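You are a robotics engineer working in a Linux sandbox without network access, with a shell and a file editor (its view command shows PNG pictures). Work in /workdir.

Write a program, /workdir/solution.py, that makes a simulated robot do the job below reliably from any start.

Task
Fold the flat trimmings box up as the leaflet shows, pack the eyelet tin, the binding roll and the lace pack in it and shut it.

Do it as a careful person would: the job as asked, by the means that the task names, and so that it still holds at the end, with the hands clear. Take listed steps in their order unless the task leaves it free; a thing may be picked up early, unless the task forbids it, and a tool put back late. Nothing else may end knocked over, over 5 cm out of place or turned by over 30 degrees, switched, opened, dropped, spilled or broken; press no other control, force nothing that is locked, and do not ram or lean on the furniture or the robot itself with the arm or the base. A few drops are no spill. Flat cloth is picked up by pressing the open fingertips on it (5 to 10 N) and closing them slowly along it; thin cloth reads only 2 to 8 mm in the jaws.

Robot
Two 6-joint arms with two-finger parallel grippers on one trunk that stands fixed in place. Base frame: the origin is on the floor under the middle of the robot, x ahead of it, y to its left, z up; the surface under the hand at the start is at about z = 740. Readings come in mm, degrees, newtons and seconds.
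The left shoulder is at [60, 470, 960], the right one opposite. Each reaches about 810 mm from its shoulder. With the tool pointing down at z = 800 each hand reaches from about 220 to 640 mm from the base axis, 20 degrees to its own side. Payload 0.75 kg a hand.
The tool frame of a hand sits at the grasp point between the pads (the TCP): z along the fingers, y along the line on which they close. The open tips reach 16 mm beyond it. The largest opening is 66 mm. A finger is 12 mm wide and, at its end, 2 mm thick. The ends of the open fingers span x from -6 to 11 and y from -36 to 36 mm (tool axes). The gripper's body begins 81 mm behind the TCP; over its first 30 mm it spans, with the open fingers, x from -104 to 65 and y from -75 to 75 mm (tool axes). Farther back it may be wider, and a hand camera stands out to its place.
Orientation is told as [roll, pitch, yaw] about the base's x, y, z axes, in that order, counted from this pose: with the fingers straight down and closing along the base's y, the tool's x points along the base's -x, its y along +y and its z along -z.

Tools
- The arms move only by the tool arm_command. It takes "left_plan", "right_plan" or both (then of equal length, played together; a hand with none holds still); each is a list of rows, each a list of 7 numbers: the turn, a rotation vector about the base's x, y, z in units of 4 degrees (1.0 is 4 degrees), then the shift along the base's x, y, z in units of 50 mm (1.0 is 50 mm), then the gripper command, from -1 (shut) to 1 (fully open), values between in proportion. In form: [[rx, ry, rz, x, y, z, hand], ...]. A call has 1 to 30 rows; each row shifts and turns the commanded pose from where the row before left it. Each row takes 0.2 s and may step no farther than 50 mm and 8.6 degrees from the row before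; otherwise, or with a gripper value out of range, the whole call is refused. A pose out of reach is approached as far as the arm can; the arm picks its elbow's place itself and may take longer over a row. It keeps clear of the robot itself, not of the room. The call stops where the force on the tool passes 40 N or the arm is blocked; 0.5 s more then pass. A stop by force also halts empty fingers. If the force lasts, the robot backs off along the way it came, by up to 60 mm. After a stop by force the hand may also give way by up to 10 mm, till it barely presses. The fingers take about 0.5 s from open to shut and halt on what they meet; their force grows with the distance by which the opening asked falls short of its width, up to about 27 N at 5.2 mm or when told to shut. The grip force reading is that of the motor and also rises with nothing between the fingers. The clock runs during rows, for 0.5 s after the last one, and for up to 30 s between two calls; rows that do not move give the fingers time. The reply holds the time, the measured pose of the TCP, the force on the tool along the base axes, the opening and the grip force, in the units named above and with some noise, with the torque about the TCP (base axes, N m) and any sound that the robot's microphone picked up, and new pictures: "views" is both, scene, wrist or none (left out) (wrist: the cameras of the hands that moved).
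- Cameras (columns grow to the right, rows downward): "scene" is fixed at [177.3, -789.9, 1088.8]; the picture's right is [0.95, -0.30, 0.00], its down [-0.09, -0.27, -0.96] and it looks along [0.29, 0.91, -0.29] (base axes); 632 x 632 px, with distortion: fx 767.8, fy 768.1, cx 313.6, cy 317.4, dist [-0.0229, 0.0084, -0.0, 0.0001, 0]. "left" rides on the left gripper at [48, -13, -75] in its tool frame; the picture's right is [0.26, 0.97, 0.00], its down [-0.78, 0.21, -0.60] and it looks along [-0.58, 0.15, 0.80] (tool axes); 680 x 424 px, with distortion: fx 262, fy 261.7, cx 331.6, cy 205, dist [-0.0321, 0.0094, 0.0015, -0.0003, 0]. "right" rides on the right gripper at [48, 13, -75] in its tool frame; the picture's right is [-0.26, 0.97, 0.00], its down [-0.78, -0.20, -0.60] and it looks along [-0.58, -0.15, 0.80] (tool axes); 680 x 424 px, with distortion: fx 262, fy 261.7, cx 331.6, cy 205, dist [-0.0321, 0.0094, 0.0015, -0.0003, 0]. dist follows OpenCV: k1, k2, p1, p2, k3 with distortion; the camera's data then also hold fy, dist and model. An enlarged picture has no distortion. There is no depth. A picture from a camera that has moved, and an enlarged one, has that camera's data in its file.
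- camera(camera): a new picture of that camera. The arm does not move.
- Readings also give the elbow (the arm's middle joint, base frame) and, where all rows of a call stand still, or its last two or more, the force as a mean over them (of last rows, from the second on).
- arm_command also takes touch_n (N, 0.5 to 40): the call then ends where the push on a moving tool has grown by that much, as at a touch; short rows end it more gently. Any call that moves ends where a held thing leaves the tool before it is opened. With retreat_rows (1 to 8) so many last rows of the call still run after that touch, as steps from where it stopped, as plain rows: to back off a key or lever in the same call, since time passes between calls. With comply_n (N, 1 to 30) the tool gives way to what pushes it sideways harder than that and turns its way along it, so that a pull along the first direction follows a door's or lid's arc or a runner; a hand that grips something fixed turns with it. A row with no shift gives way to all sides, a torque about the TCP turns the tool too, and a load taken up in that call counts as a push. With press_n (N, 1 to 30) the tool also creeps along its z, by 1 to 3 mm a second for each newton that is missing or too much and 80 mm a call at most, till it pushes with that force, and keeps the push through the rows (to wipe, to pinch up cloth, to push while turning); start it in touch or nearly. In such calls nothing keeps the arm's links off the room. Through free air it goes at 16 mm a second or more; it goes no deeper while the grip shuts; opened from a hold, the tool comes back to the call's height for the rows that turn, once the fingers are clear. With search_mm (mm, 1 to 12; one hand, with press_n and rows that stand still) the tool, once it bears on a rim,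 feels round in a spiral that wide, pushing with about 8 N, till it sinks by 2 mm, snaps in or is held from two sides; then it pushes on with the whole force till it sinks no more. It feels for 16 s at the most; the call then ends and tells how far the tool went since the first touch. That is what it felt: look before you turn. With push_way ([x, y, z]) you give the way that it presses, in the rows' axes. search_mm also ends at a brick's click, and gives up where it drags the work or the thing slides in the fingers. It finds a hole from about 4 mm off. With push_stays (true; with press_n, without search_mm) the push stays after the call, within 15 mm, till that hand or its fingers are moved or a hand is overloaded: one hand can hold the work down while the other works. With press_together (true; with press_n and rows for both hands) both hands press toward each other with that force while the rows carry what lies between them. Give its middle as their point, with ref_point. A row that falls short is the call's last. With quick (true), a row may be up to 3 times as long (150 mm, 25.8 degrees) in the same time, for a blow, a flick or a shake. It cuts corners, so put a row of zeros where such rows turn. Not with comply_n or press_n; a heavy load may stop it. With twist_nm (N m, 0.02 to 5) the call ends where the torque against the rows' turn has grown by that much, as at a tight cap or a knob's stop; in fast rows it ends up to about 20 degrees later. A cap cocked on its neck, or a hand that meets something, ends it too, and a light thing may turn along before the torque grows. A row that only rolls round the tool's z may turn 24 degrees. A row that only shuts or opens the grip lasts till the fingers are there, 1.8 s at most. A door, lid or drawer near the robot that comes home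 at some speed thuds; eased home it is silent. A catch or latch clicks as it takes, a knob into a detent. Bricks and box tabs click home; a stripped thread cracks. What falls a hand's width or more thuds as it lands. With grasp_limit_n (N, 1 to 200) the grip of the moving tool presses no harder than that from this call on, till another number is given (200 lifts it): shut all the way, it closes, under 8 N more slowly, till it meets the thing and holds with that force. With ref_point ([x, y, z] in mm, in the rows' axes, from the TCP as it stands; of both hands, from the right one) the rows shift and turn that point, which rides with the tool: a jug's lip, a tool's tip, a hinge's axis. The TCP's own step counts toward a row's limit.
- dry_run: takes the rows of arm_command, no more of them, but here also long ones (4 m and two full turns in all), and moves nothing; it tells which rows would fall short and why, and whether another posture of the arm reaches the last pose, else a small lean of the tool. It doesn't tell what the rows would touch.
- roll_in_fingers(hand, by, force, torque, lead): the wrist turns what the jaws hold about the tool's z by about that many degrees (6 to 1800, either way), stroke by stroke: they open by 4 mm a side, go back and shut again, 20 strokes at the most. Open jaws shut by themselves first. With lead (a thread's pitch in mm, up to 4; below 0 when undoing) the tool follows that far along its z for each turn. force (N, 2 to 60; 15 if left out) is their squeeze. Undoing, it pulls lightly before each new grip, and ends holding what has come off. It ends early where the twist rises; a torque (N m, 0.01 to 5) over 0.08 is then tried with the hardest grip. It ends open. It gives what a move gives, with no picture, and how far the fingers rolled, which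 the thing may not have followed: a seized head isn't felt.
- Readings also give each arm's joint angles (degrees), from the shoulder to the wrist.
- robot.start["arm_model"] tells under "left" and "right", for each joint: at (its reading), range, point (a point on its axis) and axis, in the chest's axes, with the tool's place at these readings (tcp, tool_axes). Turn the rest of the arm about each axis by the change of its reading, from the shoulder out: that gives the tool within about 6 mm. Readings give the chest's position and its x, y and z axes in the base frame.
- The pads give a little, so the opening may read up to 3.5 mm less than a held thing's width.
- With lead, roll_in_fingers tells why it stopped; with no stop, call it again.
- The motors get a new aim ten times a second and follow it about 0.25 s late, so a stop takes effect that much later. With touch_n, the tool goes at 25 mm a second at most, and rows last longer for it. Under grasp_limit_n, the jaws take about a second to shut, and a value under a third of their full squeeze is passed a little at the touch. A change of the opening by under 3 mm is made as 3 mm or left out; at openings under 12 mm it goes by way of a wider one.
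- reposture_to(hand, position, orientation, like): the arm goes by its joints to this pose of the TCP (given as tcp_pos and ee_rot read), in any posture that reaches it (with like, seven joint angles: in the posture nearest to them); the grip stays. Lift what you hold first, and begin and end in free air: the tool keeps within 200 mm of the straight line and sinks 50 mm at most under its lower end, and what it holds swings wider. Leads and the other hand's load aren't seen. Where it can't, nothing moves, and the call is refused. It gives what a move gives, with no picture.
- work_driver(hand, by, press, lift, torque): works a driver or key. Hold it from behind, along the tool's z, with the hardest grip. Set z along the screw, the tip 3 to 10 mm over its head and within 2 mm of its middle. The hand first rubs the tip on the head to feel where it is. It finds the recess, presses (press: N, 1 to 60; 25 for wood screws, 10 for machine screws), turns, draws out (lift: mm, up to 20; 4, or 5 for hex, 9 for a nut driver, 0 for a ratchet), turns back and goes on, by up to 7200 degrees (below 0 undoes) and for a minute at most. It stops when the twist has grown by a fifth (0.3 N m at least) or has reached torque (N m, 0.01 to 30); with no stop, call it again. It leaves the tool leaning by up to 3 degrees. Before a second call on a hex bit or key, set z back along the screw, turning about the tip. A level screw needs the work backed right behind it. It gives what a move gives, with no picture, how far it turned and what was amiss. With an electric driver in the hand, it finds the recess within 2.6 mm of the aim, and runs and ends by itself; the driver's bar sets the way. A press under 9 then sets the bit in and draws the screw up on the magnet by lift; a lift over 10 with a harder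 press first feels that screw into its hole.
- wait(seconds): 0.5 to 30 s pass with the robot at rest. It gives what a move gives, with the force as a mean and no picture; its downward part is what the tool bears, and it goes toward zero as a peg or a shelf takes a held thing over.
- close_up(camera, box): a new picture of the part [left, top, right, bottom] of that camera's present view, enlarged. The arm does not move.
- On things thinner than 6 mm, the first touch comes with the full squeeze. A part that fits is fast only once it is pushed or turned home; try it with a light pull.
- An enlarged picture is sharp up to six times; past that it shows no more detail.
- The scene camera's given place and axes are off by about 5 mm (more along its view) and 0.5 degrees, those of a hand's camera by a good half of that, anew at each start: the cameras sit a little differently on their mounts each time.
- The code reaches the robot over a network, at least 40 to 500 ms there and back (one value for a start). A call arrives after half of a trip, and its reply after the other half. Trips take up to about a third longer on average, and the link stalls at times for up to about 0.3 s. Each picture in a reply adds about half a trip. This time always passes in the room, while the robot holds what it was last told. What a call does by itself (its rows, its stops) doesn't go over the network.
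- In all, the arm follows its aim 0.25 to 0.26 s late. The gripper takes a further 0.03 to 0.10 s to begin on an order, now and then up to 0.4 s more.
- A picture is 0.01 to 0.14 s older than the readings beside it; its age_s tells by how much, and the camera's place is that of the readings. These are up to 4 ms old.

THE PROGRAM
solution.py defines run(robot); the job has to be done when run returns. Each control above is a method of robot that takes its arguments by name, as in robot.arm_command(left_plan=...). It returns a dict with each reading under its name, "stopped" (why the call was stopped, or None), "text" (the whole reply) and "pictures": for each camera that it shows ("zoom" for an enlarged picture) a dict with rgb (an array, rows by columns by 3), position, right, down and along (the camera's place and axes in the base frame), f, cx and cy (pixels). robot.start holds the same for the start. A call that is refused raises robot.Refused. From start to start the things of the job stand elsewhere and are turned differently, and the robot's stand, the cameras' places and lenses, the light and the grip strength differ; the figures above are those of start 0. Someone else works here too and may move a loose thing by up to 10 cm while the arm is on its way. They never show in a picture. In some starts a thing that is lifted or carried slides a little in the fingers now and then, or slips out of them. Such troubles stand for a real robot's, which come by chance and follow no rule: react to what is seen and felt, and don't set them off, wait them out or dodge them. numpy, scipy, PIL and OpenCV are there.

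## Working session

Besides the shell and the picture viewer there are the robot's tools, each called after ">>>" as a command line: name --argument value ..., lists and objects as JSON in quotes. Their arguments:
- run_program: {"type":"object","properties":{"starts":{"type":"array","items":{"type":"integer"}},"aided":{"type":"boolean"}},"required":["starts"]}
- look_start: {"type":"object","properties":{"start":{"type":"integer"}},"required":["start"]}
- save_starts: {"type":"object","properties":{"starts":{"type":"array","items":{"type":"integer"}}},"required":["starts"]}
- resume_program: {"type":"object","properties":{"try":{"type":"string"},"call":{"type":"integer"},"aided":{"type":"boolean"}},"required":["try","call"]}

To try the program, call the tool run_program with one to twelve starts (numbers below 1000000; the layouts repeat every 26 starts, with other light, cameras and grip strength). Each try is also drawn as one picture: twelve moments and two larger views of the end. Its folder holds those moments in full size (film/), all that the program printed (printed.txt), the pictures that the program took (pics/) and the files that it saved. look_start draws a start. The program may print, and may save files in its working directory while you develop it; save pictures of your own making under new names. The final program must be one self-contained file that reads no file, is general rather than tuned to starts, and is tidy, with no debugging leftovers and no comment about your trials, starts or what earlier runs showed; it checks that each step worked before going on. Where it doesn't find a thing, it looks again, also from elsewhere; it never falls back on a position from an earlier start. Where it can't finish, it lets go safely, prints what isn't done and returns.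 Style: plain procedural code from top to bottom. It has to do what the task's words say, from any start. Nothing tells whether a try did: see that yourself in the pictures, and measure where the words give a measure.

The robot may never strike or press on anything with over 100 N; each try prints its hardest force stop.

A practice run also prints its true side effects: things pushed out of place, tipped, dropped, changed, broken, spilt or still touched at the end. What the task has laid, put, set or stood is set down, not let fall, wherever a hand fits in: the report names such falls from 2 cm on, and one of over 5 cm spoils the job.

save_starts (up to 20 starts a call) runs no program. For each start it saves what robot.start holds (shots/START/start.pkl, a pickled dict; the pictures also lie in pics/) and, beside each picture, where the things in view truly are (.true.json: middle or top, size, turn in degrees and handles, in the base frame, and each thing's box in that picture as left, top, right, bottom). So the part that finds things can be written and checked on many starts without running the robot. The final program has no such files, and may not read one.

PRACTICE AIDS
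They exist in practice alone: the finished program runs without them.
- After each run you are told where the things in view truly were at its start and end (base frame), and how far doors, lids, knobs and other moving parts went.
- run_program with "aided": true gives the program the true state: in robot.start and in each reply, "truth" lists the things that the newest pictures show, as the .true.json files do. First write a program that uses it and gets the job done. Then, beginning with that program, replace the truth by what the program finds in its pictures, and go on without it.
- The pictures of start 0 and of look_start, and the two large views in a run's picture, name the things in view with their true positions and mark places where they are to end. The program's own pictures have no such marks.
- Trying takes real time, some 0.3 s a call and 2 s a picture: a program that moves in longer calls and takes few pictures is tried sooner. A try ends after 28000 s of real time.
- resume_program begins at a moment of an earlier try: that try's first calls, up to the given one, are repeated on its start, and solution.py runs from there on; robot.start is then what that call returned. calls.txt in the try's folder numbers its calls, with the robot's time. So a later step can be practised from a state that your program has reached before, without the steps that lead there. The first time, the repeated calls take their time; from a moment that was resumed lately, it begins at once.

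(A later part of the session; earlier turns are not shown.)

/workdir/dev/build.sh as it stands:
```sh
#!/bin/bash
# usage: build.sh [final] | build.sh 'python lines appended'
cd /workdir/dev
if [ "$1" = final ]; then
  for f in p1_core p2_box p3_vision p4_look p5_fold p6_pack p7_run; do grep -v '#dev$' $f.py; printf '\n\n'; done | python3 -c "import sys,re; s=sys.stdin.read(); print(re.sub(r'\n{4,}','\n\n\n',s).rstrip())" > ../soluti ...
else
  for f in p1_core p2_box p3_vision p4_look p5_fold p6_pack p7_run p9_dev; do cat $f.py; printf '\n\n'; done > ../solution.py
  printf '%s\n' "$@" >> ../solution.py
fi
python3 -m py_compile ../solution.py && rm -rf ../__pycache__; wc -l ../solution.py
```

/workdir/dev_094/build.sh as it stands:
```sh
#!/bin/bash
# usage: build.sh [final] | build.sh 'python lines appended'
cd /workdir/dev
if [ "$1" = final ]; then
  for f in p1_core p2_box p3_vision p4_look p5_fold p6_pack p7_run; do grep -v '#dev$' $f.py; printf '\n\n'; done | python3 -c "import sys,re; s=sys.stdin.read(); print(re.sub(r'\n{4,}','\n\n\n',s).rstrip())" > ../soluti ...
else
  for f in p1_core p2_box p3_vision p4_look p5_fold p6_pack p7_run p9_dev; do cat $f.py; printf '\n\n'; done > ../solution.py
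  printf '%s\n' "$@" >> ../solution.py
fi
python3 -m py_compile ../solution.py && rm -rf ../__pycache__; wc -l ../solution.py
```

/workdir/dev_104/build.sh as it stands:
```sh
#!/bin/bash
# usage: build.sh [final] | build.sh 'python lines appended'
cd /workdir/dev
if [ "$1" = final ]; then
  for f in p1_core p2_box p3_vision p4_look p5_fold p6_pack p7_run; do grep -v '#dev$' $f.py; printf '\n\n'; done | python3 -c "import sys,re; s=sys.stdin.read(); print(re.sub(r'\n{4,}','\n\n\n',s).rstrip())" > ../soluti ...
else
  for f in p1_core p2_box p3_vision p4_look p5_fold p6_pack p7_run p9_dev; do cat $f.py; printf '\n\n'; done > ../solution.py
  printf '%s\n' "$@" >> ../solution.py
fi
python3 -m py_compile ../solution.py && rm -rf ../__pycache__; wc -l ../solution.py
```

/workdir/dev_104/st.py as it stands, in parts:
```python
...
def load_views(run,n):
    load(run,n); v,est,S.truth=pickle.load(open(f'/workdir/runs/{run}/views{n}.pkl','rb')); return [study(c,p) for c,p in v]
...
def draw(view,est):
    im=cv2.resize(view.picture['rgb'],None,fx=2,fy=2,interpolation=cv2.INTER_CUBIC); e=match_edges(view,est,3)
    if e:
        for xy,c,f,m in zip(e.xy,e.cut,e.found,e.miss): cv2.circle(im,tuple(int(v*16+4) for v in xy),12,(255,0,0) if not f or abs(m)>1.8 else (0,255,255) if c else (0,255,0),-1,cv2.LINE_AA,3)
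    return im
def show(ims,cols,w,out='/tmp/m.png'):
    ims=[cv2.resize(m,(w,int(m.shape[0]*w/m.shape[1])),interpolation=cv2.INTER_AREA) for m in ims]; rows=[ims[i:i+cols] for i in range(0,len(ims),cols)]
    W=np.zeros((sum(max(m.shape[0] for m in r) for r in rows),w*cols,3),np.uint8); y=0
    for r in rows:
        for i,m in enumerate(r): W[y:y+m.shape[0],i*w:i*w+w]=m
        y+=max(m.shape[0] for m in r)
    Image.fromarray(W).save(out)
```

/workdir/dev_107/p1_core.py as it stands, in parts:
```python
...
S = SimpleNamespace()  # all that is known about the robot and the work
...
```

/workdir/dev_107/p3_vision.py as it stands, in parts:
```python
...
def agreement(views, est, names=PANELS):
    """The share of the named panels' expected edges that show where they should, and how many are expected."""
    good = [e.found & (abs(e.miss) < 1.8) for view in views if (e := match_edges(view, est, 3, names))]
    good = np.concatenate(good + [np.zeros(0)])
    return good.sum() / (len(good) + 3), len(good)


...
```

```bash
cd /workdir/dev; cat p3_vision.py
```

```text
# ---------------------------------------------------------------- pictures

def picture_axes(picture):
    return np.array([picture["right"], picture["down"], picture["along"]], float)


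def tints(rgb):
    """Brightness, warmth (red against blue) and greenness; the last two don't change with shading."""
    image = cv2.GaussianBlur(rgb.astype(np.float32), (0, 0), 0.6) + 4
    red, green, blue = np.log(image).transpose(2, 0, 1)
    return image.mean(2), red - blue, green - (red + blue) / 2


def learn_camera(camera, picture):
    """Notes a camera's lens, its mount and its colour cast, which the pale table shows."""
    light, warmth, green = tints(picture["rgb"])
    bright = light > 0.7 * np.percentile(light, 95)
    pale = bright & (abs(warmth - np.percentile(warmth[bright], 20)) < 0.06)
    lens = SimpleNamespace(picture=picture, light=np.median(light[pale]), warmth=np.median(warmth[pale]), green=np.median(green[pale]))
    if camera in HANDS:
        tcp, R = forward(camera, read_joints(camera))
        lens.offset, lens.axes = (picture["position"] - tcp) @ R, picture_axes(picture) @ R
    S.lens[camera] = lens


def camera_pose(view, est):
    error = est[view.camera + " camera"]
    if view.camera == "scene":
        return view.picture["position"] + error[:3], picture_axes(view.picture) @ turn(*error[3:])
    tcp, R = forward(view.camera, view.joints + est[view.camera + " joints"])
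    lens = S.lens[view.camera]
    return tcp + R @ (lens.offset + error[:3]), lens.axes @ turn(*error[3:]) @ R.T


def project(picture, eye, axes, points):
    q = (points - eye) @ axes.T
    x, y = q[..., 0] / np.maximum(q[..., 2], 1), q[..., 1] / np.maximum(q[..., 2], 1)
    if picture.get("dist") is not None:
        k1, k2, p1, p2 = picture["dist"][:4]
        r = np.minimum(x * x + y * y, 4)
        k = 1 + k1 * r + k2 * r * r
        x, y = x * k + 2 * p1 * x * y + p2 * (r + 2 * x * x), y * k + p1 * (r + 2 * y * y) + 2 * p2 * x * y
    return np.stack([picture["f"] * x + picture["cx"], picture.get("fy", picture["f"]) * y + picture["cy"]], -1)


def sample(image, xy, outside=0):
    xy = np.clip(xy, -9, 9999).astype(np.float32)
    return cv2.remap(image, xy[..., 0], xy[..., 1], cv2.INTER_LINEAR, borderValue=outside)


def disc(size):
    return cv2.getStructuringElement(cv2.MORPH_ELLIPSE, (int(size) // 2 * 2 + 1,) * 2)


def study(camera, picture):
    """A picture with its maps: card, dark cut edges, and what hides the card (the robot and the things)."""
    lens = S.lens[camera]
    view = SimpleNamespace(camera=camera, picture=picture)
    if camera in HANDS:
        R = picture_axes(picture).T @ lens.axes
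        view.joints = inverse(camera, picture["position"] - R @ lens.offset, R)
    view.scale = picture["f"] / norm(picture["position"] - at(0, 0))
    light, warmth, green = tints(picture["rgb"])
    view.light, view.warmth, view.green = light / lens.light, warmth - lens.warmth, green - lens.green
    foreign = (view.green > 0.24) | (view.green < -0.06) | (view.warmth < -0.25)
    dark = (view.light < 0.45) & (cv2.blur(view.warmth, (3, 3)) < 0.22)
    blocked = cv2.morphologyEx((dark | foreign).astype(np.uint8), cv2.MORPH_OPEN, disc(max(4, 4 * view.scale)))
    view.blocked = cv2.dilate(blocked, disc(5)).astype(np.float32)
    view.card = np.clip((view.warmth - 0.05) / 0.3, 0, 1) * (1 - view.blocked)
    ridges = cv2.morphologyEx(np.log(light), cv2.MORPH_BLACKHAT, disc(max(5, 6 * view.scale)))
    view.cuts = np.clip(cv2.GaussianBlur(ridges, (0, 0), max(0.5, 0.8 * view.scale)) / 0.4, 0, None) * (1 - view.blocked)
    view.vote = cv2.resize(2 * view.card - 1 + view.blocked, None, fx=0.5, fy=0.5, interpolation=cv2.INTER_AREA)
    return view


def full_view(camera):
    return study(camera, call("camera", camera=camera)["pictures"][camera])


def close_view(camera, points, margin=25):
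    """An enlarged picture of the part of a camera's view that holds the points."""
    lens = S.lens[camera].picture
    eye, axes = camera_pose(SimpleNamespace(camera=camera, picture=lens, joints=camera in HANDS and read_joints(camera)), S.est)
    xy = project(lens, eye, axes, points)
    pad, size = margin * lens["f"] / norm(points.mean(0) - eye), np.array(lens["rgb"].shape[1::-1])
    low, high = np.clip(xy.min(0) - pad, 0, size - 60), np.clip(xy.max(0) + pad, 60, size)
    return study(camera, call("close_up", camera=camera, box=[int(x) for x in (*low, *high)])["pictures"]["zoom"])


# ---------------------------------------------------------------- fitting the box to pictures

def outward_normals(outline):
    along = np.roll(outline, -1, 0) - outline
    return along[:, ::-1] * [1, -1] / norm(along, axis=1)[:, None]


def rim_samples():
    """Points along the panels' edges, with their panel, their outward normal and whether they lie on a hinge."""
    rows = []
    for index, (name, panel) in enumerate(PANELS.items()):
        for a, b, n in zip(panel.outline, np.roll(panel.outline, -1, 0), outward_normals(panel.outline)):
            count = int(norm(b - a) / 4)
            for p in a + (b - a) * (np.arange(count)[:, None] + 0.5) / max(count, 1):
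                joined = [other for other, x in PANELS.items()
                          if cv2.pointPolygonTest(x.outline.astype(np.float32), tuple(p + 0.6 * n), False) > 0]
                on_tab = name == "inner wall" and p[1] < -159 and 29 < abs(p[0]) < 71
                if joined in ([], [panel.parent]) and not on_tab:
                    rows.append((*p, CARD / 2, *n, 0, index, bool(joined)))
    rows = np.array(rows)
    return SimpleNamespace(point=rows[:, :3], normal=rows[:, 3:6], panel=rows[:, 6].astype(int), hinge=rows[:, 7] > 0)


RIM = rim_samples()
BOUNDS = [(n := outward_normals(panel.outline), (n * panel.outline).sum(1)) for panel in PANELS.values()]


def stacked(est):
    return [np.array(x) for x in zip(*frames(est).values())]


def first_card(placed, eye, points):
    """The part of the way from the eye to each point at which its ray first meets a panel."""
    nearest = np.full(len(points), np.inf)
    for R, t, (normals, limits) in zip(*placed, BOUNDS):
        start, rays = (eye - t) @ R, (points - eye) @ R
        part = (CARD / 2 - start[2]) / (rays[:, 2] + 1e-9)
        inside = ((start[:2] + part[:, None] * rays[:, :2]) @ normals.T < limits).all(1) & (part > 0)
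        nearest = np.where(inside, np.minimum(nearest, part), nearest)
    return nearest


def expected_edges(view, est, names=PANELS):
    """The cut edges and the stretches of outline that a view should show."""
    placed, (eye, axes) = stacked(est), camera_pose(view, est)
    chosen = np.flatnonzero(np.array([name in names and name not in S.hidden for name in PANELS])[RIM.panel])
    R, hinge = placed[0][RIM.panel[chosen]], RIM.hinge[chosen]
    p = np.einsum("nij,nj->ni", R, RIM.point[chosen]) + placed[1][RIM.panel[chosen]]
    normal, face, distance = np.einsum("nij,nj->ni", R, RIM.normal[chosen]), R[:, :, 2], norm(p - eye, axis=1)
    ray, tangent = (p - eye) / distance[:, None], np.cross(normal, face)
    across = np.cross(ray, tangent)
    slant = norm(across, axis=1)
    across /= slant[:, None] + 1e-9
    half = CARD / 2 * np.where(hinge, 1, abs((face * across).sum(1)))[:, None]
    cover = first_card(placed, eye, np.r_[p, p + (half + 2) * across, p - (half + 2) * across]).reshape(3, -1)
    shown = (cover[0] > 1 - 4 / distance) & (slant > 0.4) & ((p - eye) @ axes[2] > 0.45 * distance)
    facing = np.where(hinge, 0, -(ray * normal).sum(1))
    outline = shown & (facing < 0.35)
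    kinds = ((0, shown & (facing >= 0.35)), (1, outline & np.isinf(cover[1])), (-1, outline & np.isinf(cover[2])))
    i = np.concatenate([np.flatnonzero(mask) for _, mask in kinds])
    side = np.concatenate([np.full(mask.sum(), s) for s, mask in kinds])[:, None]
    offset, out = side * half[i] * across[i], np.where(side < 0, -1, 1) * across[i]
    xy, beside, ahead = project(view.picture, eye, axes, p[i] + offset + np.array([0 * out, out, tangent[i]]))
    seen = (sample(view.blocked, xy[None], 1)[0] < 0.01) if len(i) else np.zeros(0, bool)
    return SimpleNamespace(sample=chosen[i][seen], cut=side[seen, 0] == 0, offset=offset[seen], xy=xy[seen],
                           across=(beside - xy)[seen], along=(ahead - xy)[seen])


def responses(view, edges, offsets):
    """How much each edge shows at these distances from where it is expected."""
    line = edges.xy[:, None] + offsets[:, None] * edges.across[:, None]
    step = edges.across[:, None] * max(1.2 / view.scale, offsets[1] - offsets[0])
    total = 0
    for shift in (-2, 0, 2):
        xy = line + shift * edges.along[:, None]
        drop = (sample(view.card, xy - step) - sample(view.card, xy + step)) * (sample(view.blocked, xy + step, 1) < 0.01)
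        total = total + np.where(edges.cut[:, None], sample(view.cuts, xy), drop) / 3
    return total


def match_edges(view, est, reach, names=PANELS):
    """Pairs the expected edges with the strongest ones found within reach of them."""
    edges = expected_edges(view, est, names)
    if not len(edges.xy):
        return None
    offsets = np.linspace(-reach - 1, reach + 1, 61)
    strength = responses(view, edges, offsets)
    peak = offsets[(np.minimum(strength, 1 + strength / 10) * np.exp(-0.5 * (offsets / reach) ** 2)).argmax(1)]
    near = strength * (abs(offsets - peak[:, None]) < max(2, 2 / view.scale, reach / 12))
    weight = np.maximum(near - near.max(1, keepdims=True) / 2, 0) + 1e-9
    edges.miss = weight @ offsets / weight.sum(1)
    edges.found = near.max(1) > 0.33
    edges.target = edges.xy + edges.miss[:, None] * edges.across
    square = edges.along[:, ::-1] * [1, -1]
    edges.gauge = square / (square * edges.across).sum(1)[:, None]
    return edges


def misses(views, matches, est):
    R, t = stacked(est)
    points = np.einsum("nij,nj->ni", R[RIM.panel], RIM.point) + t[RIM.panel]
    return np.concatenate([((project(view.picture, *camera_pose(view, est), points[e.sample] + e.offset) - e.target) * e.gauge).sum(1)[e.found]
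                           for view, e in zip(views, matches) if e] + [np.zeros(0)])


def refine(views, est, spread, reaches, more=lambda est: np.zeros(0)):
    """Moves the estimates named in spread, which tells how far each may be off, till the edges fit and more is small."""
    prior = np.concatenate([est[key] for key in spread])
    sigma = np.concatenate([np.broadcast_to(s, est[key].shape) for key, s in spread.items()]).astype(float)
    cuts = np.cumsum([len(est[key]) for key in spread])[:-1]

    def unpack(x):
        return {**est, **dict(zip(spread, np.split(x, cuts)))}

    def residuals(x):
        return np.r_[more(unpack(x)), misses(views, matches, unpack(x))]

    x, sure = prior.copy(), len(more(est))
    for reach in reaches:
        matches = [match_edges(view, unpack(x), reach) for view in views]
        miss = residuals(x)
        slopes = np.array([(residuals(x + d) - miss) / 0.05 for d in 0.05 * np.eye(len(x))]).T
        width, step = max(0.7, reach / 5), np.zeros(len(x))
        for _ in range(6):
            weight = 1 / (1 + ((miss + slopes @ step) / width) ** 2) / (3 * width) ** 2
            weight[:sure] = 1
            step = -np.linalg.solve(slopes.T * weight @ slopes + np.diag(sigma**-2), slopes.T @ (weight * miss) + (x - prior) / sigma**2)
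        x = x + step
    return unpack(x)


def agreement(views, est, names=PANELS):
    """The share of the named panels' expected edges that show where they should, and how many are expected."""
    good = [e.found & (abs(e.miss) < 1.8) for view in views if (e := match_edges(view, est, 3, names))]
    good = np.concatenate(good + [np.zeros(0)])
    return good.sum() / (len(good) + 3), len(good)


def overlap(views, est):
    """The area of card, less that of anything else, under the box as estimated."""
    placed, total = frames(est), 0
    corners = [np.c_[np.tile(panel.outline, (2, 1)), np.repeat([0, CARD], len(panel.outline))] @ placed[name][0].T + placed[name][1]
               for name, panel in PANELS.items()]
    for view in views:
        mask = np.zeros(view.vote.shape, np.uint8)
        xy = np.clip(project(view.picture, *camera_pose(view, est), np.concatenate(corners)), -3000, 3000)
        for polygon in np.split(((xy - 0.5) * 8).astype(np.int32), np.cumsum([len(c) for c in corners])[:-1]):
            cv2.fillConvexPoly(mask, cv2.convexHull(polygon), 1, shift=4)
        total += view.vote[mask > 0].sum() * (2 / view.scale) ** 2
    return total


def beyond(name):
    """A panel and all that hang on it."""
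    return [name] + [x for child in FOLDS if PANELS[child].parent == name for x in beyond(child)]


def likeliest(views, trials, name):
    """That one of the trial estimates whose named panel, with all that hang on it, the pictures show best."""
    def likeness(trial):
        total = overlap(views, trial) / 25
        for view in views:
            edges = expected_edges(view, trial, beyond(name))
            if len(edges.xy):
                total += (np.minimum(responses(view, edges, np.array([-1.0, 0, 1])).max(1), 0.8) - 0.3).sum()
        return total

    return max(trials, key=likeness)


def folded(est, angles):
    return {**est, **{name: np.array([float(a)]) for name, a in angles.items()}}


def slide_box(views, est, steps=(32, 16, 8, 4)):
    """Shifts and turns the estimated box onto the card in the pictures."""
    best = overlap(views, est)
    for step in steps:
        for _ in range(8):
            trials = [{**est, "box": est["box"] + step * np.array(d)}
                      for d in ((1, 0, 0), (-1, 0, 0), (0, 1, 0), (0, -1, 0), (0, 0, 0.35), (0, 0, -0.35))]
            scores = [overlap(views, trial) for trial in trials]
            if max(scores) <= best:
                break
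            best, est = max(scores), trials[int(np.argmax(scores))]
    return est


def table_map(view, layer, x, y, z=TABLE, outside=0):
    """A layer of a view as it lies on a level grid."""
    grid = np.stack(np.broadcast_arrays(x[None, :], y[:, None], z), -1)
    eye, axes = camera_pose(view, S.est)
    return np.where((grid - eye) @ axes[2] > 0.45 * norm(grid - eye, axis=2),
                    sample(layer, project(view.picture, eye, axes, grid), outside), outside).astype(np.float32)


def search_blank(views):
    """Where on the table the flat blank matches the card in the pictures best."""
    cell, size = 6, 50
    x, y = np.arange(-150, 950, cell), np.arange(-700, 700, cell)
    votes = sum(table_map(view, 2 * view.card - 1 + view.blocked, x, y) * (3 if view.camera == "scene" else 1) for view in views)
    best = (-np.inf,)
    for yaw in range(-180, 180, 4):
        stamp = np.zeros((2 * size + 1,) * 2, np.float32)
        for panel in PANELS.values():
            cv2.fillConvexPoly(stamp, np.round(panel.outline @ rz(yaw)[:2, :2].T / cell + size).astype(np.int32), 1)
        _, score, _, (i, j) = cv2.minMaxLoc(cv2.matchTemplate(votes, stamp / stamp.sum(), cv2.TM_CCORR))
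        best = max(best, (score, x[i + size], y[j + size], yaw))
    return np.array(best[1:], float)


TIP_CORNERS = np.array([(8.3, 33.5, 16), (8.3, -33.5, 16)])


def own_picture(h, est, points):
    """Where points of a hand show in its own camera."""
    lens, error = S.lens[h], est[h + " camera"]
    return project(lens.picture, lens.offset + error[:3], lens.axes @ turn(*error[3:]), points)


def find_tip_corners(h, views):
    """The pixels of the open fingertips' corners, which stay dark in all of a hand's pictures."""
    light = np.percentile([view.light for view in views if view.camera == h], 75, axis=0).astype(np.float32)
    dark = (np.argwhere(cv2.resize(light, None, fx=4, fy=4, interpolation=cv2.INTER_CUBIC) < 0.4)[:, ::-1] - 1.5) / 4
    corners = []
    for corner in TIP_CORNERS:
        here, past = own_picture(h, S.est, np.array([corner, corner + [1, -np.sign(corner[1]), 0]]))
        near = dark[norm(dark - here, axis=1) < 35]
        corners.append(near[(near @ (past - here)).argmax()])
    return np.array(corners)


CALIBRATION = {**{h + " joints": 3 for h in HANDS}, **{h + " camera": [3, 3, 3, 0.35, 0.35, 0.35] for h in HANDS},
               "scene camera": [6, 6, 6, 0.5, 0.5, 0.5], "box": 50}


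def fit_box(views, est, folds, guesses=()):
    """Fits the box's place and its free folds; the named folds may stand at any angle, or as in one of the guesses."""
    if guesses:
        est = likeliest(views, [est] + [folded(est, guess) for guess in guesses], "floor")
    for rough in (True, False):
        for name in folds:
            angles = range(-48 if "ear" in name else 0, 115, 8 if rough else 4)
            est = likeliest(views, [est] + [folded(est, {name: a}) for a in angles], name)
        if rough:
            est = slide_box(views, est)
        spread = {name: 8 if name in folds else 4 for name in FOLDS if name not in S.fixed}
        est = refine(views, est, {"box": [10, 10, 4], **spread}, (10, 6, 4) if rough else (4, 3, 3))
    return est
```

```bash
cd /workdir/dev; (timeout 280 python3 -u fake.py '[2]' q grasp | tr '|' '\n' | tail -8 | cut -c1-150); cat > /tmp/a.py <<'E'
exec(open('st.py').read())
V=load_views('107_start61',826)
for v in V: print(v.camera,agreement([v],S.est))
show([draw(v,S.est) for v in V],3,560)
E
python3 /tmp/a.py; grep -h " see \|BAD" ../runs/107_start61/log.txt | awk '{printf "%s ",$4}'
```

```text
 mtb choose (R) 3.8 
 rtbw choose (-1 20 1) 3.5 
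 ptet grasp eyelet tin (30 1 80.0 80.0) 3.0 
 ptet grasp eyelet tin (30 1 80.0 80.0) 3.0 
 ptbr grasp binding roll (0 1 10.0 10.0) 3.0 
 ptbr grasp binding roll (0 1 10.0 10.0) 3.0 
 ptlp grasp lace pack (30 1 -215.0 150.0) 3.0 
 ptlp grasp lace pack (30 1 -215.0 150.0) 3.0 The box is folded, packed and shut.
left (np.float64(0.39649122807017545), 282)
right (np.float64(0.8351254480286738), 276)
scene (np.float64(0.7403314917127072), 178)
0.89 0.82 0.81 0.80 0.75 0.77 0.74 0.85 0.78 0.82 0.77 0.76 0.69 0.72 0.70 0.73 0.72 0.69 0.83 0.81 0.81 0.80 0.80 0.83 0.84 0.85 0.84 0.82 0.80 0.74 0.67 0.72 0.66 0.65 0.65 0.64 0.65 0.65 0.66 0.66 
```

View /tmp/m.png

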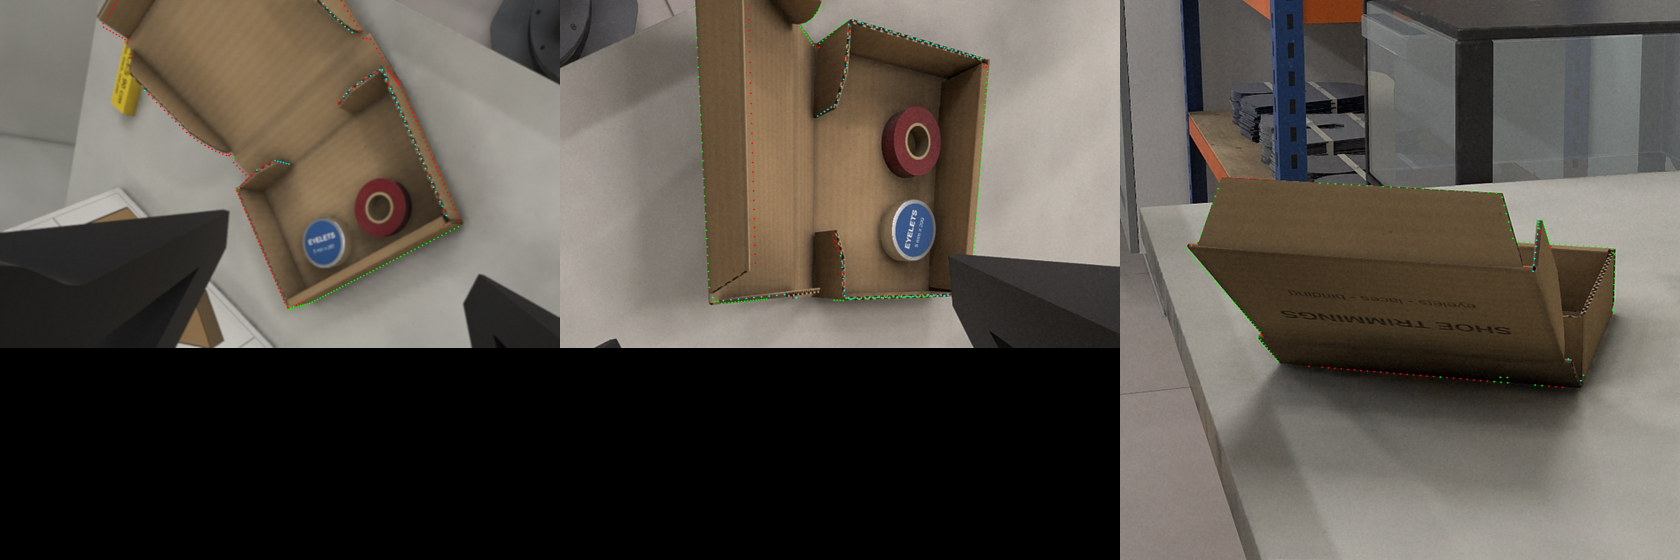

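```bash
cd /workdir/dev; ./build.sh 'CAP=2800; VERBOSE={3:1,5:1,7:1}'; rm -rf ../dev_109; cp -r ../dev ../dev_109
```

```text
2161 ../solution.py
```

>>> run_program --starts '[16,17,18,19,20,21,22,23,24,25,63,65]' --aided false

```text
start 16: the program ran to its end; ended at 1761 s after 780 calls; force stops 0; side effects: none; picture: runs/109_start16/film.png
truly, at the start (base frame, mm): flat trimmings box middle [434.0, -75.0, 741.0], turned 139.0 degrees; eyelet tin middle [316.0, 248.0, 748.0], turned 164.0 degrees; flat trimmings box inside top [433.0, -77.0, 743.0], turned 139.0 degrees; binding roll middle [369.0, 155.0, 748.0], turned -23.0 degrees; lace pack middle [477.0, -354.0, 748.0], turned 124.0 degrees; flat trimmings box right front ear middle [410.0, 69.0, 741.0], turned to -0.0 degrees (shut 90.0, open 0.0); flat trimmings box right side middle [349.0, -1.0, 741.0], turned to 0.0 degrees (shut 90.0, open 0.0); flat trimmings box right back ear middle [290.0, -69.0, 741.0], turned to 0.0 degrees (shut 90.0, open 0.0); flat trimmings box front wall middle [494.0, -7.0, 741.0], turned to -0.0 degrees (shut 90.0, open 0.0); flat trimmings box wall top middle [510.0, 11.0, 741.0], turned to -0.0 degrees (shut 90.0, open 0.0); flat trimmings box lid middle [317.0, -208.0, 741.0], turned to 0.0 degrees (shut 90.0, open 0.0); flat trimmings box inner wall middle [526.0, 30.0, 741.0], turned to 0.0 degrees (shut 90.0, open 0.0); flat trimmings box left lid wing middle [393.0, -278.0, 741.0], turned to 0.0 degrees (shut 90.0, open 0.0); flat trimmings box back wall middle [374.0, -144.0, 741.0], turned to -0.0 degrees (shut 90.0, open 0.0); flat trimmings box left back ear middle [459.0, -218.0, 741.0], turned to 0.0 degrees (shut 90.0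, open 0.0); flat trimmings box lid flap middle [264.0, -269.0, 741.0], turned to 0.0 degrees (shut 90.0, open 0.0)
truly, at the end (base frame, mm): flat trimmings box middle [422.0, 35.0, 741.0], turned 152.0 degrees; eyelet tin middle [475.0, 25.0, 751.0], turned 150.0 degrees; flat trimmings box inside top [422.0, 34.0, 743.0], turned 152.0 degrees; binding roll middle [388.0, 74.0, 751.0], turned -35.0 degrees; flat trimmings box right front ear middle [396.0, 124.0, 763.0], turned to 89.5 degrees (shut 90.0, open 0.0); flat trimmings box wall top middle [453.0, 93.0, 784.0], turned to 91.1 degrees (shut 90.0, open 0.0); flat trimmings box back wall middle [390.0, -27.0, 763.0], turned to 87.9 degrees (shut 90.0, open 0.0); flat trimmings box front wall middle [455.0, 96.0, 763.0], turned to 89.3 degrees (shut 90.0, open 0.0); flat trimmings box inner wall middle [452.0, 90.0, 763.0], turned to 87.9 degrees (shut 90.0, open 0.0); flat trimmings box right side middle [341.0, 78.0, 763.0], turned to 89.5 degrees (shut 90.0, open 0.0); flat trimmings box right lid wing middle [346.0, 71.0, 766.0], turned to 99.4 degrees (shut 90.0, open 0.0); flat trimmings box lid middle [419.0, 29.0, 782.0], turned to 94.2 degrees (shut 90.0, open 0.0); flat trimmings box left lid wing middle [496.0, -9.0, 766.0], turned to 95.9 degrees (shut 90.0, open 0.0); flat trimmings box left side middle [503.0, -8.0, 763.0], turned to 90.1 degrees (shut 90.0, open 0.0); leaflet middle [704.0, -166.0, 873.0], turned -91.0 degrees
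truly, parts that move: flat trimmings box right front ear turns from 90 (shut) to 0 (open) degrees: -0 at the start, -27.9 to 154 on the way, 89.5 at the end; flat trimmings box right side turns from 90 (shut) to 0 (open) degrees: 0 at the start, 0 to 146.5 on the way, 89.5 at the end; flat trimmings box right back ear turns from 90 (shut) to 0 (open) degrees: 0 at the start, -27.9 to 152.7 on the way, 89.4 at the end; flat trimmings box front wall turns from 90 (shut) to 0 (open) degrees: -0 at the start, -1.5 to 90.7 on the way, 89.3 at the end; flat trimmings box wall top turns from 90 (shut) to 0 (open) degrees: -0 at the start, -0 to 101.8 on the way, 91.1 at the end; flat trimmings box lid turns from 90 (shut) to 0 (open) degrees: 0 at the start, -0.2 to 94.2 on the way, 94.2 at the end; flat trimmings box inner wall turns from 90 (shut) to 0 (open) degrees: 0 at the start, -6.6 to 109.7 on the way, 87.9 at the end; flat trimmings box left lid wing turns from 90 (shut) to 0 (open) degrees: 0 at the start, 0 to 163.3 on the way, 95.9 at the end
The box is folded, packed and shut.

start 17: the program ran to its end; ended at 1438 s after 811 calls; force stops 0; side effects: none; picture: runs/109_start17/film.png
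truly, at the start (base frame, mm): flat trimmings box middle [450.0, 26.0, 741.0], turned 179.0 degrees; eyelet tin middle [584.0, 278.0, 748.0], turned -138.0 degrees; flat trimmings box inside top [450.0, 24.0, 743.0], turned 179.0 degrees; binding roll middle [480.0, 262.0, 748.0], turned 37.0 degrees; lace pack middle [459.0, -302.0, 748.0], turned 147.0 degrees; flat trimmings box right front ear middle [338.0, 120.0, 741.0], turned to -0.0 degrees (shut 90.0, open 0.0); flat trimmings box inner wall middle [452.0, 166.0, 741.0], turned to 0.0 degrees (shut 90.0, open 0.0); flat trimmings box right back ear middle [336.0, -63.0, 741.0], turned to 0.0 degrees (shut 90.0, open 0.0); flat trimmings box right lid wing middle [344.0, -152.0, 741.0], turned to 0.0 degrees (shut 90.0, open 0.0); flat trimmings box wall top middle [452.0, 141.0, 741.0], turned to -0.0 degrees (shut 90.0, open 0.0); flat trimmings box front wall middle [451.0, 116.0, 741.0], turned to -0.0 degrees (shut 90.0, open 0.0); flat trimmings box right side middle [337.0, 27.0, 741.0], turned to 0.0 degrees (shut 90.0, open 0.0); flat trimmings box lid middle [448.0, -151.0, 741.0], turned to -0.0 degrees (shut 90.0, open 0.0); flat trimmings box back wall middle [449.0, -65.0, 741.0], turned to -0.0 degrees (shut 90.0, open 0.0); flat trimmings box left front ear middle [564.0, 117.0, 741.0], turned to -0.0 degrees (shut 90.0, open 0.0); flat trimmings box lid flap middle [446.0, -232.0, 741.0], turned to 0.0 degrees (shut 90.0, open 0.0)
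truly, at the end (base frame, mm): flat trimmings box middle [422.0, 32.0, 741.0], turned 149.0 degrees; eyelet tin middle [472.0, 24.0, 751.0], turned -169.0 degrees; flat trimmings box inside top [421.0, 31.0, 743.0], turned 149.0 degrees; binding roll middle [392.0, 70.0, 751.0], turned -70.0 degrees; flat trimmings box right front ear middle [401.0, 122.0, 763.0], turned to 89.5 degrees (shut 90.0, open 0.0); flat trimmings box wall top middle [456.0, 89.0, 785.0], turned to 84.8 degrees (shut 90.0, open 0.0); flat trimmings box left back ear middle [444.0, -59.0, 762.0], turned to 89.4 degrees (shut 90.0, open 0.0); flat trimmings box front wall middle [458.0, 91.0, 763.0], turned to 89.3 degrees (shut 90.0, open 0.0); flat trimmings box back wall middle [385.0, -28.0, 763.0], turned to 87.1 degrees (shut 90.0, open 0.0); flat trimmings box lid flap middle [452.0, 82.0, 767.0], turned to 86.2 degrees (shut 90.0, open 0.0); flat trimmings box inner wall middle [454.0, 85.0, 764.0], turned to 94.2 degrees (shut 90.0, open 0.0); flat trimmings box right lid wing middle [347.0, 73.0, 768.0], turned to 96.9 degrees (shut 90.0, open 0.0); flat trimmings box right side middle [344.0, 80.0, 763.0], turned to 89.4 degrees (shut 90.0, open 0.0); flat trimmings box lid middle [418.0, 26.0, 784.0], turned to 93.2 degrees (shut 90.0, open 0.0); flat trimmings box left side middle [500.0, -15.0, 763.0], turned to 91.5 degrees (shut 90.0, open 0.0); leaflet middle [716.0, -166.0, 873.0], turned -93.0 degrees
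truly, parts that move: flat trimmings box right front ear turns from 90 (shut) to 0 (open) degrees: -0 at the start, -25.2 to 149.8 on the way, 89.5 at the end; flat trimmings box inner wall turns from 90 (shut) to 0 (open) degrees: 0 at the start, -5.7 to 109.5 on the way, 94.2 at the end; flat trimmings box right back ear turns from 90 (shut) to 0 (open) degrees: 0 at the start, -25.2 to 143.7 on the way, 89.3 at the end; flat trimmings box right lid wing turns from 90 (shut) to 0 (open) degrees: 0 at the start, 0 to 165.9 on the way, 96.9 at the end; flat trimmings box wall top turns from 90 (shut) to 0 (open) degrees: -0 at the start, -0 to 107.4 on the way, 84.8 at the end; flat trimmings box front wall turns from 90 (shut) to 0 (open) degrees: -0 at the start, -0.2 to 91.1 on the way, 89.3 at the end; flat trimmings box right side turns from 90 (shut) to 0 (open) degrees: 0 at the start, 0 to 145.1 on the way, 89.4 at the end; flat trimmings box lid turns from 90 (shut) to 0 (open) degrees: -0 at the start, -0.2 to 93.2 on the way, 93.2 at the end
The box is folded, packed and shut.

start 18: the program ran to its end; ended at 1626 s after 812 calls; force stops 1, the hardest at 40 N; side effects: none; picture: runs/109_start18/film.png
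truly, at the start (base frame, mm): flat trimmings box middle [423.0, -63.0, 741.0], turned -163.0 degrees; eyelet tin middle [455.0, 218.0, 748.0], turned -86.0 degrees; flat trimmings box inside top [424.0, -65.0, 743.0], turned -163.0 degrees; binding roll middle [328.0, 167.0, 748.0], turned -145.0 degrees; lace pack middle [336.0, -397.0, 748.0], turned 103.0 degrees; flat trimmings box inner wall middle [381.0, 70.0, 741.0], turned to 0.0 degrees (shut 90.0, open 0.0); flat trimmings box wall top middle [388.0, 47.0, 741.0], turned to -0.0 degrees (shut 90.0, open 0.0); flat trimmings box front wall middle [396.0, 23.0, 741.0], turned to -0.0 degrees (shut 90.0, open 0.0); flat trimmings box right back ear middle [342.0, -183.0, 741.0], turned to 0.0 degrees (shut 90.0, open 0.0); flat trimmings box right front ear middle [287.0, -9.0, 741.0], turned to -0.0 degrees (shut 90.0, open 0.0); flat trimmings box right lid wing middle [378.0, -265.0, 741.0], turned to 0.0 degrees (shut 90.0, open 0.0); flat trimmings box back wall middle [450.0, -150.0, 741.0], turned to -0.0 degrees (shut 90.0, open 0.0); flat trimmings box lid middle [476.0, -232.0, 741.0], turned to 0.0 degrees (shut 90.0, open 0.0); flat trimmings box right side middle [315.0, -97.0, 741.0], turned to 0.0 degrees (shut 90.0, open 0.0); flat trimmings box left front ear middle [503.0, 59.0, 741.0], turned to -0.0 degrees (shut 90.0, open 0.0); flat trimmings box lid flap middle [500.0, -309.0, 741.0], turned to 0.0 degrees (shut 90.0, open 0.0)
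truly, at the end (base frame, mm): flat trimmings box middle [450.0, 74.0, 741.0], turned 149.0 degrees; binding roll middle [421.0, 111.0, 751.0], turned -147.0 degrees; flat trimmings box lid flap middle [399.0, -9.0, 887.0], turned to 66.4 degrees (shut 90.0, open 0.0); flat trimmings box left lid wing middle [473.0, -52.0, 819.0], turned to 97.2 degrees (shut 90.0, open 0.0); flat trimmings box lid middle [392.0, -22.0, 816.0], turned to 75.5 degrees (shut 90.0, open 0.0); flat trimmings box wall top middle [484.0, 130.0, 785.0], turned to 90.2 degrees (shut 90.0, open 0.0); flat trimmings box front wall middle [486.0, 133.0, 763.0], turned to 89.3 degrees (shut 90.0, open 0.0); flat trimmings box inner wall middle [482.0, 127.0, 763.0], turned to 88.8 degrees (shut 90.0, open 0.0); flat trimmings box right lid wing middle [328.0, 36.0, 819.0], turned to 99.3 degrees (shut 90.0, open 0.0); flat trimmings box left front ear middle [539.0, 97.0, 763.0], turned to 89.5 degrees (shut 90.0, open 0.0); flat trimmings box left back ear middle [476.0, -13.0, 763.0], turned to 101.0 degrees (shut 90.0, open 0.0); flat trimmings box right side middle [371.0, 122.0, 763.0], turned to 89.2 degrees (shut 90.0, open 0.0); flat trimmings box back wall middle [403.0, -3.0, 747.0], turned to 13.6 degrees (shut 90.0, open 0.0); flat trimmings box left side middle [528.0, 26.0, 763.0], turned to 89.1 degrees (shut 90.0, open 0.0); flat trimmings box right back ear middle [360.0, 57.0, 763.0], turned to 100.8 degrees (shut 90.0, open 0.0); leaflet middle [702.0, -104.0, 873.0], turned -91.0 degrees
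truly, parts that move: flat trimmings box inner wall turns from 90 (shut) to 0 (open) degrees: 0 at the start, -7.2 to 109.2 on the way, 88.8 at the end; flat trimmings box wall top turns from 90 (shut) to 0 (open) degrees: -0 at the start, -0 to 114 on the way, 90.2 at the end; flat trimmings box front wall turns from 90 (shut) to 0 (open) degrees: -0 at the start, -0.2 to 90.7 on the way, 89.3 at the end; flat trimmings box right back ear turns from 90 (shut) to 0 (open) degrees: 0 at the start, -31.9 to 161.4 on the way, 100.8 at the end; flat trimmings box right front ear turns from 90 (shut) to 0 (open) degrees: -0 at the start, -31.9 to 153.4 on the way, 89.5 at the end; flat trimmings box right lid wing turns from 90 (shut) to 0 (open) degrees: 0 at the start, 0 to 171.3 on the way, 99.3 at the end; flat trimmings box back wall turns from 90 (shut) to 0 (open) degrees: -0 at the start, -0.4 to 32.7 on the way, 13.6 at the end; flat trimmings box lid turns from 90 (shut) to 0 (open) degrees: 0 at the start, -0.1 to 128.6 on the way, 75.5 at the end
fold the near side up: stopped in row 3 (left hand): the force on the tool passed its limit at 40 N (the readings are from after the stop); the commanded pose is now the measured one
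shut the lid: the lid has not come over
Stopped: the right hand can't reach that. Not done: shutting.

start 19: the program ran to its end; ended at 1708 s after 947 calls; force stops 0; side effects: none; picture: runs/109_start19/film.png
truly, at the start (base frame, mm): flat trimmings box middle [433.0, -38.0, 741.0], turned -160.0 degrees; eyelet tin middle [339.0, 228.0, 748.0], turned 161.0 degrees; flat trimmings box inside top [433.0, -39.0, 743.0], turned -160.0 degrees; binding roll middle [423.0, 260.0, 748.0], turned -110.0 degrees; lace pack middle [346.0, -332.0, 748.0], turned 27.0 degrees; flat trimmings box right side middle [326.0, -76.0, 741.0], turned to 0.0 degrees (shut 90.0, open 0.0); flat trimmings box right back ear middle [357.0, -161.0, 741.0], turned to 0.0 degrees (shut 90.0, open 0.0); flat trimmings box inner wall middle [385.0, 94.0, 741.0], turned to 0.0 degrees (shut 90.0, open 0.0); flat trimmings box wall top middle [393.0, 71.0, 741.0], turned to -0.0 degrees (shut 90.0, open 0.0); flat trimmings box right front ear middle [295.0, 11.0, 741.0], turned to -0.0 degrees (shut 90.0, open 0.0); flat trimmings box back wall middle [464.0, -123.0, 741.0], turned to -0.0 degrees (shut 90.0, open 0.0); flat trimmings box front wall middle [402.0, 48.0, 741.0], turned to -0.0 degrees (shut 90.0, open 0.0); flat trimmings box right lid wing middle [397.0, -241.0, 741.0], turned to 0.0 degrees (shut 90.0, open 0.0); flat trimmings box left front ear middle [507.0, 88.0, 741.0], turned to -0.0 degrees (shut 90.0, open 0.0); flat trimmings box lid middle [493.0, -203.0, 741.0], turned to -0.0 degrees (shut 90.0, open 0.0); flat trimmings box left side middle [539.0, 1.0, 741.0], turned to 0.0 degrees (shut 90.0, open 0.0)
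truly, at the end (base frame, mm): flat trimmings box middle [421.0, 56.0, 741.0], turned 149.0 degrees; eyelet tin middle [475.0, 44.0, 751.0], turned 145.0 degrees; flat trimmings box inside top [420.0, 55.0, 743.0], turned 149.0 degrees; binding roll middle [393.0, 95.0, 751.0], turned -111.0 degrees; flat trimmings box left back ear middle [445.0, -35.0, 763.0], turned to 89.4 degrees (shut 90.0, open 0.0); flat trimmings box wall top middle [455.0, 113.0, 785.0], turned to 88.4 degrees (shut 90.0, open 0.0); flat trimmings box back wall middle [385.0, -4.0, 763.0], turned to 87.2 degrees (shut 90.0, open 0.0); flat trimmings box front wall middle [457.0, 116.0, 763.0], turned to 89.3 degrees (shut 90.0, open 0.0); flat trimmings box inner wall middle [453.0, 109.0, 764.0], turned to 90.6 degrees (shut 90.0, open 0.0); flat trimmings box right side middle [342.0, 103.0, 763.0], turned to 89.8 degrees (shut 90.0, open 0.0); flat trimmings box right lid wing middle [344.0, 96.0, 766.0], turned to 91.3 degrees (shut 90.0, open 0.0); flat trimmings box left lid wing middle [493.0, 7.0, 766.0], turned to 90.5 degrees (shut 90.0, open 0.0); flat trimmings box lid middle [418.0, 50.0, 782.0], turned to 95.0 degrees (shut 90.0, open 0.0); flat trimmings box left side middle [500.0, 9.0, 763.0], turned to 90.6 degrees (shut 90.0, open 0.0); leaflet middle [743.0, -147.0, 873.0], turned -84.0 degrees
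truly, parts that move: flat trimmings box right side turns from 90 (shut) to 0 (open) degrees: 0 at the start, 0 to 146.7 on the way, 89.8 at the end; flat trimmings box right back ear turns from 90 (shut) to 0 (open) degrees: 0 at the start, -28.3 to 149.6 on the way, 89.1 at the end; flat trimmings box inner wall turns from 90 (shut) to 0 (open) degrees: 0 at the start, -3.4 to 108.9 on the way, 90.6 at the end; flat trimmings box wall top turns from 90 (shut) to 0 (open) degrees: -0 at the start, -0 to 116.6 on the way, 88.4 at the end; flat trimmings box right front ear turns from 90 (shut) to 0 (open) degrees: -0 at the start, -28.3 to 150.6 on the way, 89.5 at the end; flat trimmings box back wall turns from 90 (shut) to 0 (open) degrees: -0 at the start, -0.5 to 90.6 on the way, 87.2 at the end; flat trimmings box front wall turns from 90 (shut) to 0 (open) degrees: -0 at the start, -0.8 to 90.9 on the way, 89.3 at the end; flat trimmings box right lid wing turns from 90 (shut) to 0 (open) degrees: 0 at the start, 0 to 169.2 on the way, 91.3 at the end
shut the lid: the lid doesn't go down
The box is folded, packed and shut.

start 20: the program ran to its end; ended at 1423 s after 752 calls; force stops 0; side effects: none; picture: runs/109_start20/film.png
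truly, at the start (base frame, mm): flat trimmings box middle [387.0, 22.0, 741.0], turned -12.0 degrees; eyelet tin middle [448.0, 374.0, 748.0], turned -36.0 degrees; flat trimmings box inside top [388.0, 24.0, 743.0], turned -12.0 degrees; binding roll middle [702.0, 296.0, 748.0], turned -104.0 degrees; lace pack middle [515.0, -290.0, 748.0], turned 124.0 degrees; flat trimmings box inner wall middle [358.0, -115.0, 741.0], turned to 0.0 degrees (shut 90.0, open 0.0); flat trimmings box wall top middle [363.0, -91.0, 741.0], turned to -0.0 degrees (shut 90.0, open 0.0); flat trimmings box front wall middle [368.0, -67.0, 741.0], turned to -0.0 degrees (shut 90.0, open 0.0); flat trimmings box left front ear middle [257.0, -45.0, 741.0], turned to -0.0 degrees (shut 90.0, open 0.0); flat trimmings box right front ear middle [478.0, -93.0, 741.0], turned to -0.0 degrees (shut 90.0, open 0.0); flat trimmings box lid middle [425.0, 194.0, 741.0], turned to 0.0 degrees (shut 90.0, open 0.0); flat trimmings box left lid wing middle [324.0, 219.0, 741.0], turned to 0.0 degrees (shut 90.0, open 0.0); flat trimmings box lid flap middle [442.0, 274.0, 741.0], turned to 0.0 degrees (shut 90.0, open 0.0); flat trimmings box left side middle [277.0, 46.0, 741.0], turned to 0.0 degrees (shut 90.0, open 0.0); flat trimmings box back wall middle [406.0, 111.0, 741.0], turned to -0.0 degrees (shut 90.0, open 0.0); flat trimmings box right side middle [498.0, -2.0, 741.0], turned to 0.0 degrees (shut 90.0, open 0.0)
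truly, at the end (base frame, mm): flat trimmings box middle [417.0, -28.0, 741.0], turned 32.0 degrees; flat trimmings box inside top [416.0, -27.0, 743.0], turned 32.0 degrees; binding roll middle [376.0, -26.0, 751.0], turned -149.0 degrees; flat trimmings box left front ear middle [397.0, -118.0, 763.0], turned to 89.5 degrees (shut 90.0, open 0.0); flat trimmings box wall top middle [452.0, -84.0, 785.0], turned to 86.8 degrees (shut 90.0, open 0.0); flat trimmings box back wall middle [380.0, 32.0, 763.0], turned to 87.1 degrees (shut 90.0, open 0.0); flat trimmings box front wall middle [454.0, -87.0, 763.0], turned to 89.3 degrees (shut 90.0, open 0.0); flat trimmings box lid flap middle [448.0, -77.0, 766.0], turned to 86.1 degrees (shut 90.0, open 0.0); flat trimmings box inner wall middle [450.0, -81.0, 764.0], turned to 92.3 degrees (shut 90.0, open 0.0); flat trimmings box left lid wing middle [343.0, -68.0, 768.0], turned to 99.4 degrees (shut 90.0, open 0.0); flat trimmings box left side middle [339.0, -76.0, 763.0], turned to 89.5 degrees (shut 90.0, open 0.0); flat trimmings box lid middle [413.0, -22.0, 784.0], turned to 93.4 degrees (shut 90.0, open 0.0); flat trimmings box right side middle [495.0, 20.0, 763.0], turned to 89.5 degrees (shut 90.0, open 0.0); leaflet middle [707.0, -99.0, 873.0], turned -65.0 degrees
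truly, parts that move: flat trimmings box inner wall turns from 90 (shut) to 0 (open) degrees: 0 at the start, -5.9 to 109.1 on the way, 92.3 at the end; flat trimmings box wall top turns from 90 (shut) to 0 (open) degrees: -0 at the start, -0 to 98.5 on the way, 86.8 at the end; flat trimmings box front wall turns from 90 (shut) to 0 (open) degrees: -0 at the start, -0.2 to 90.7 on the way, 89.3 at the end; flat trimmings box left front ear turns from 90 (shut) to 0 (open) degrees: -0 at the start, -30.8 to 151 on the way, 89.5 at the end; flat trimmings box right front ear turns from 90 (shut) to 0 (open) degrees: -0 at the start, -70.9 to 150.3 on the way, 89.5 at the end; flat trimmings box lid turns from 90 (shut) to 0 (open) degrees: 0 at the start, -0.2 to 93.6 on the way, 93.4 at the end; flat trimmings box left lid wing turns from 90 (shut) to 0 (open) degrees: 0 at the start, 0 to 171.5 on the way, 99.4 at the end; flat trimmings box lid flap turns from 90 (shut) to 0 (open) degrees: 0 at the start, 0 to 131.8 on the way, 86.1 at the end
The box is folded, packed and shut.

start 21: the program ran to its end; ended at 1534 s after 829 calls; force stops 0; side effects: none; picture: runs/109_start21/film.png
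truly, at the start (base frame, mm): flat trimmings box middle [400.0, 88.0, 741.0], turned 171.0 degrees; eyelet tin middle [376.0, 305.0, 748.0], turned 10.0 degrees; flat trimmings box inside top [399.0, 86.0, 743.0], turned 171.0 degrees; binding roll middle [612.0, 255.0, 748.0], turned 131.0 degrees; lace pack middle [370.0, -305.0, 748.0], turned 179.0 degrees; flat trimmings box lid middle [371.0, -86.0, 741.0], turned to -0.0 degrees (shut 90.0, open 0.0); flat trimmings box back wall middle [385.0, -2.0, 741.0], turned to -0.0 degrees (shut 90.0, open 0.0); flat trimmings box right lid wing middle [269.0, -72.0, 741.0], turned to 0.0 degrees (shut 90.0, open 0.0); flat trimmings box lid flap middle [358.0, -166.0, 741.0], turned to 0.0 degrees (shut 90.0, open 0.0); flat trimmings box right back ear middle [274.0, 17.0, 741.0], turned to 0.0 degrees (shut 90.0, open 0.0); flat trimmings box left lid wing middle [472.0, -106.0, 741.0], turned to 0.0 degrees (shut 90.0, open 0.0); flat trimmings box inner wall middle [423.0, 226.0, 741.0], turned to 0.0 degrees (shut 90.0, open 0.0); flat trimmings box wall top middle [419.0, 202.0, 741.0], turned to -0.0 degrees (shut 90.0, open 0.0); flat trimmings box right front ear middle [303.0, 198.0, 741.0], turned to -0.0 degrees (shut 90.0, open 0.0); flat trimmings box left back ear middle [496.0, -20.0, 741.0], turned to 0.0 degrees (shut 90.0, open 0.0); flat trimmings box front wall middle [415.0, 177.0, 741.0], turned to -0.0 degrees (shut 90.0, open 0.0)
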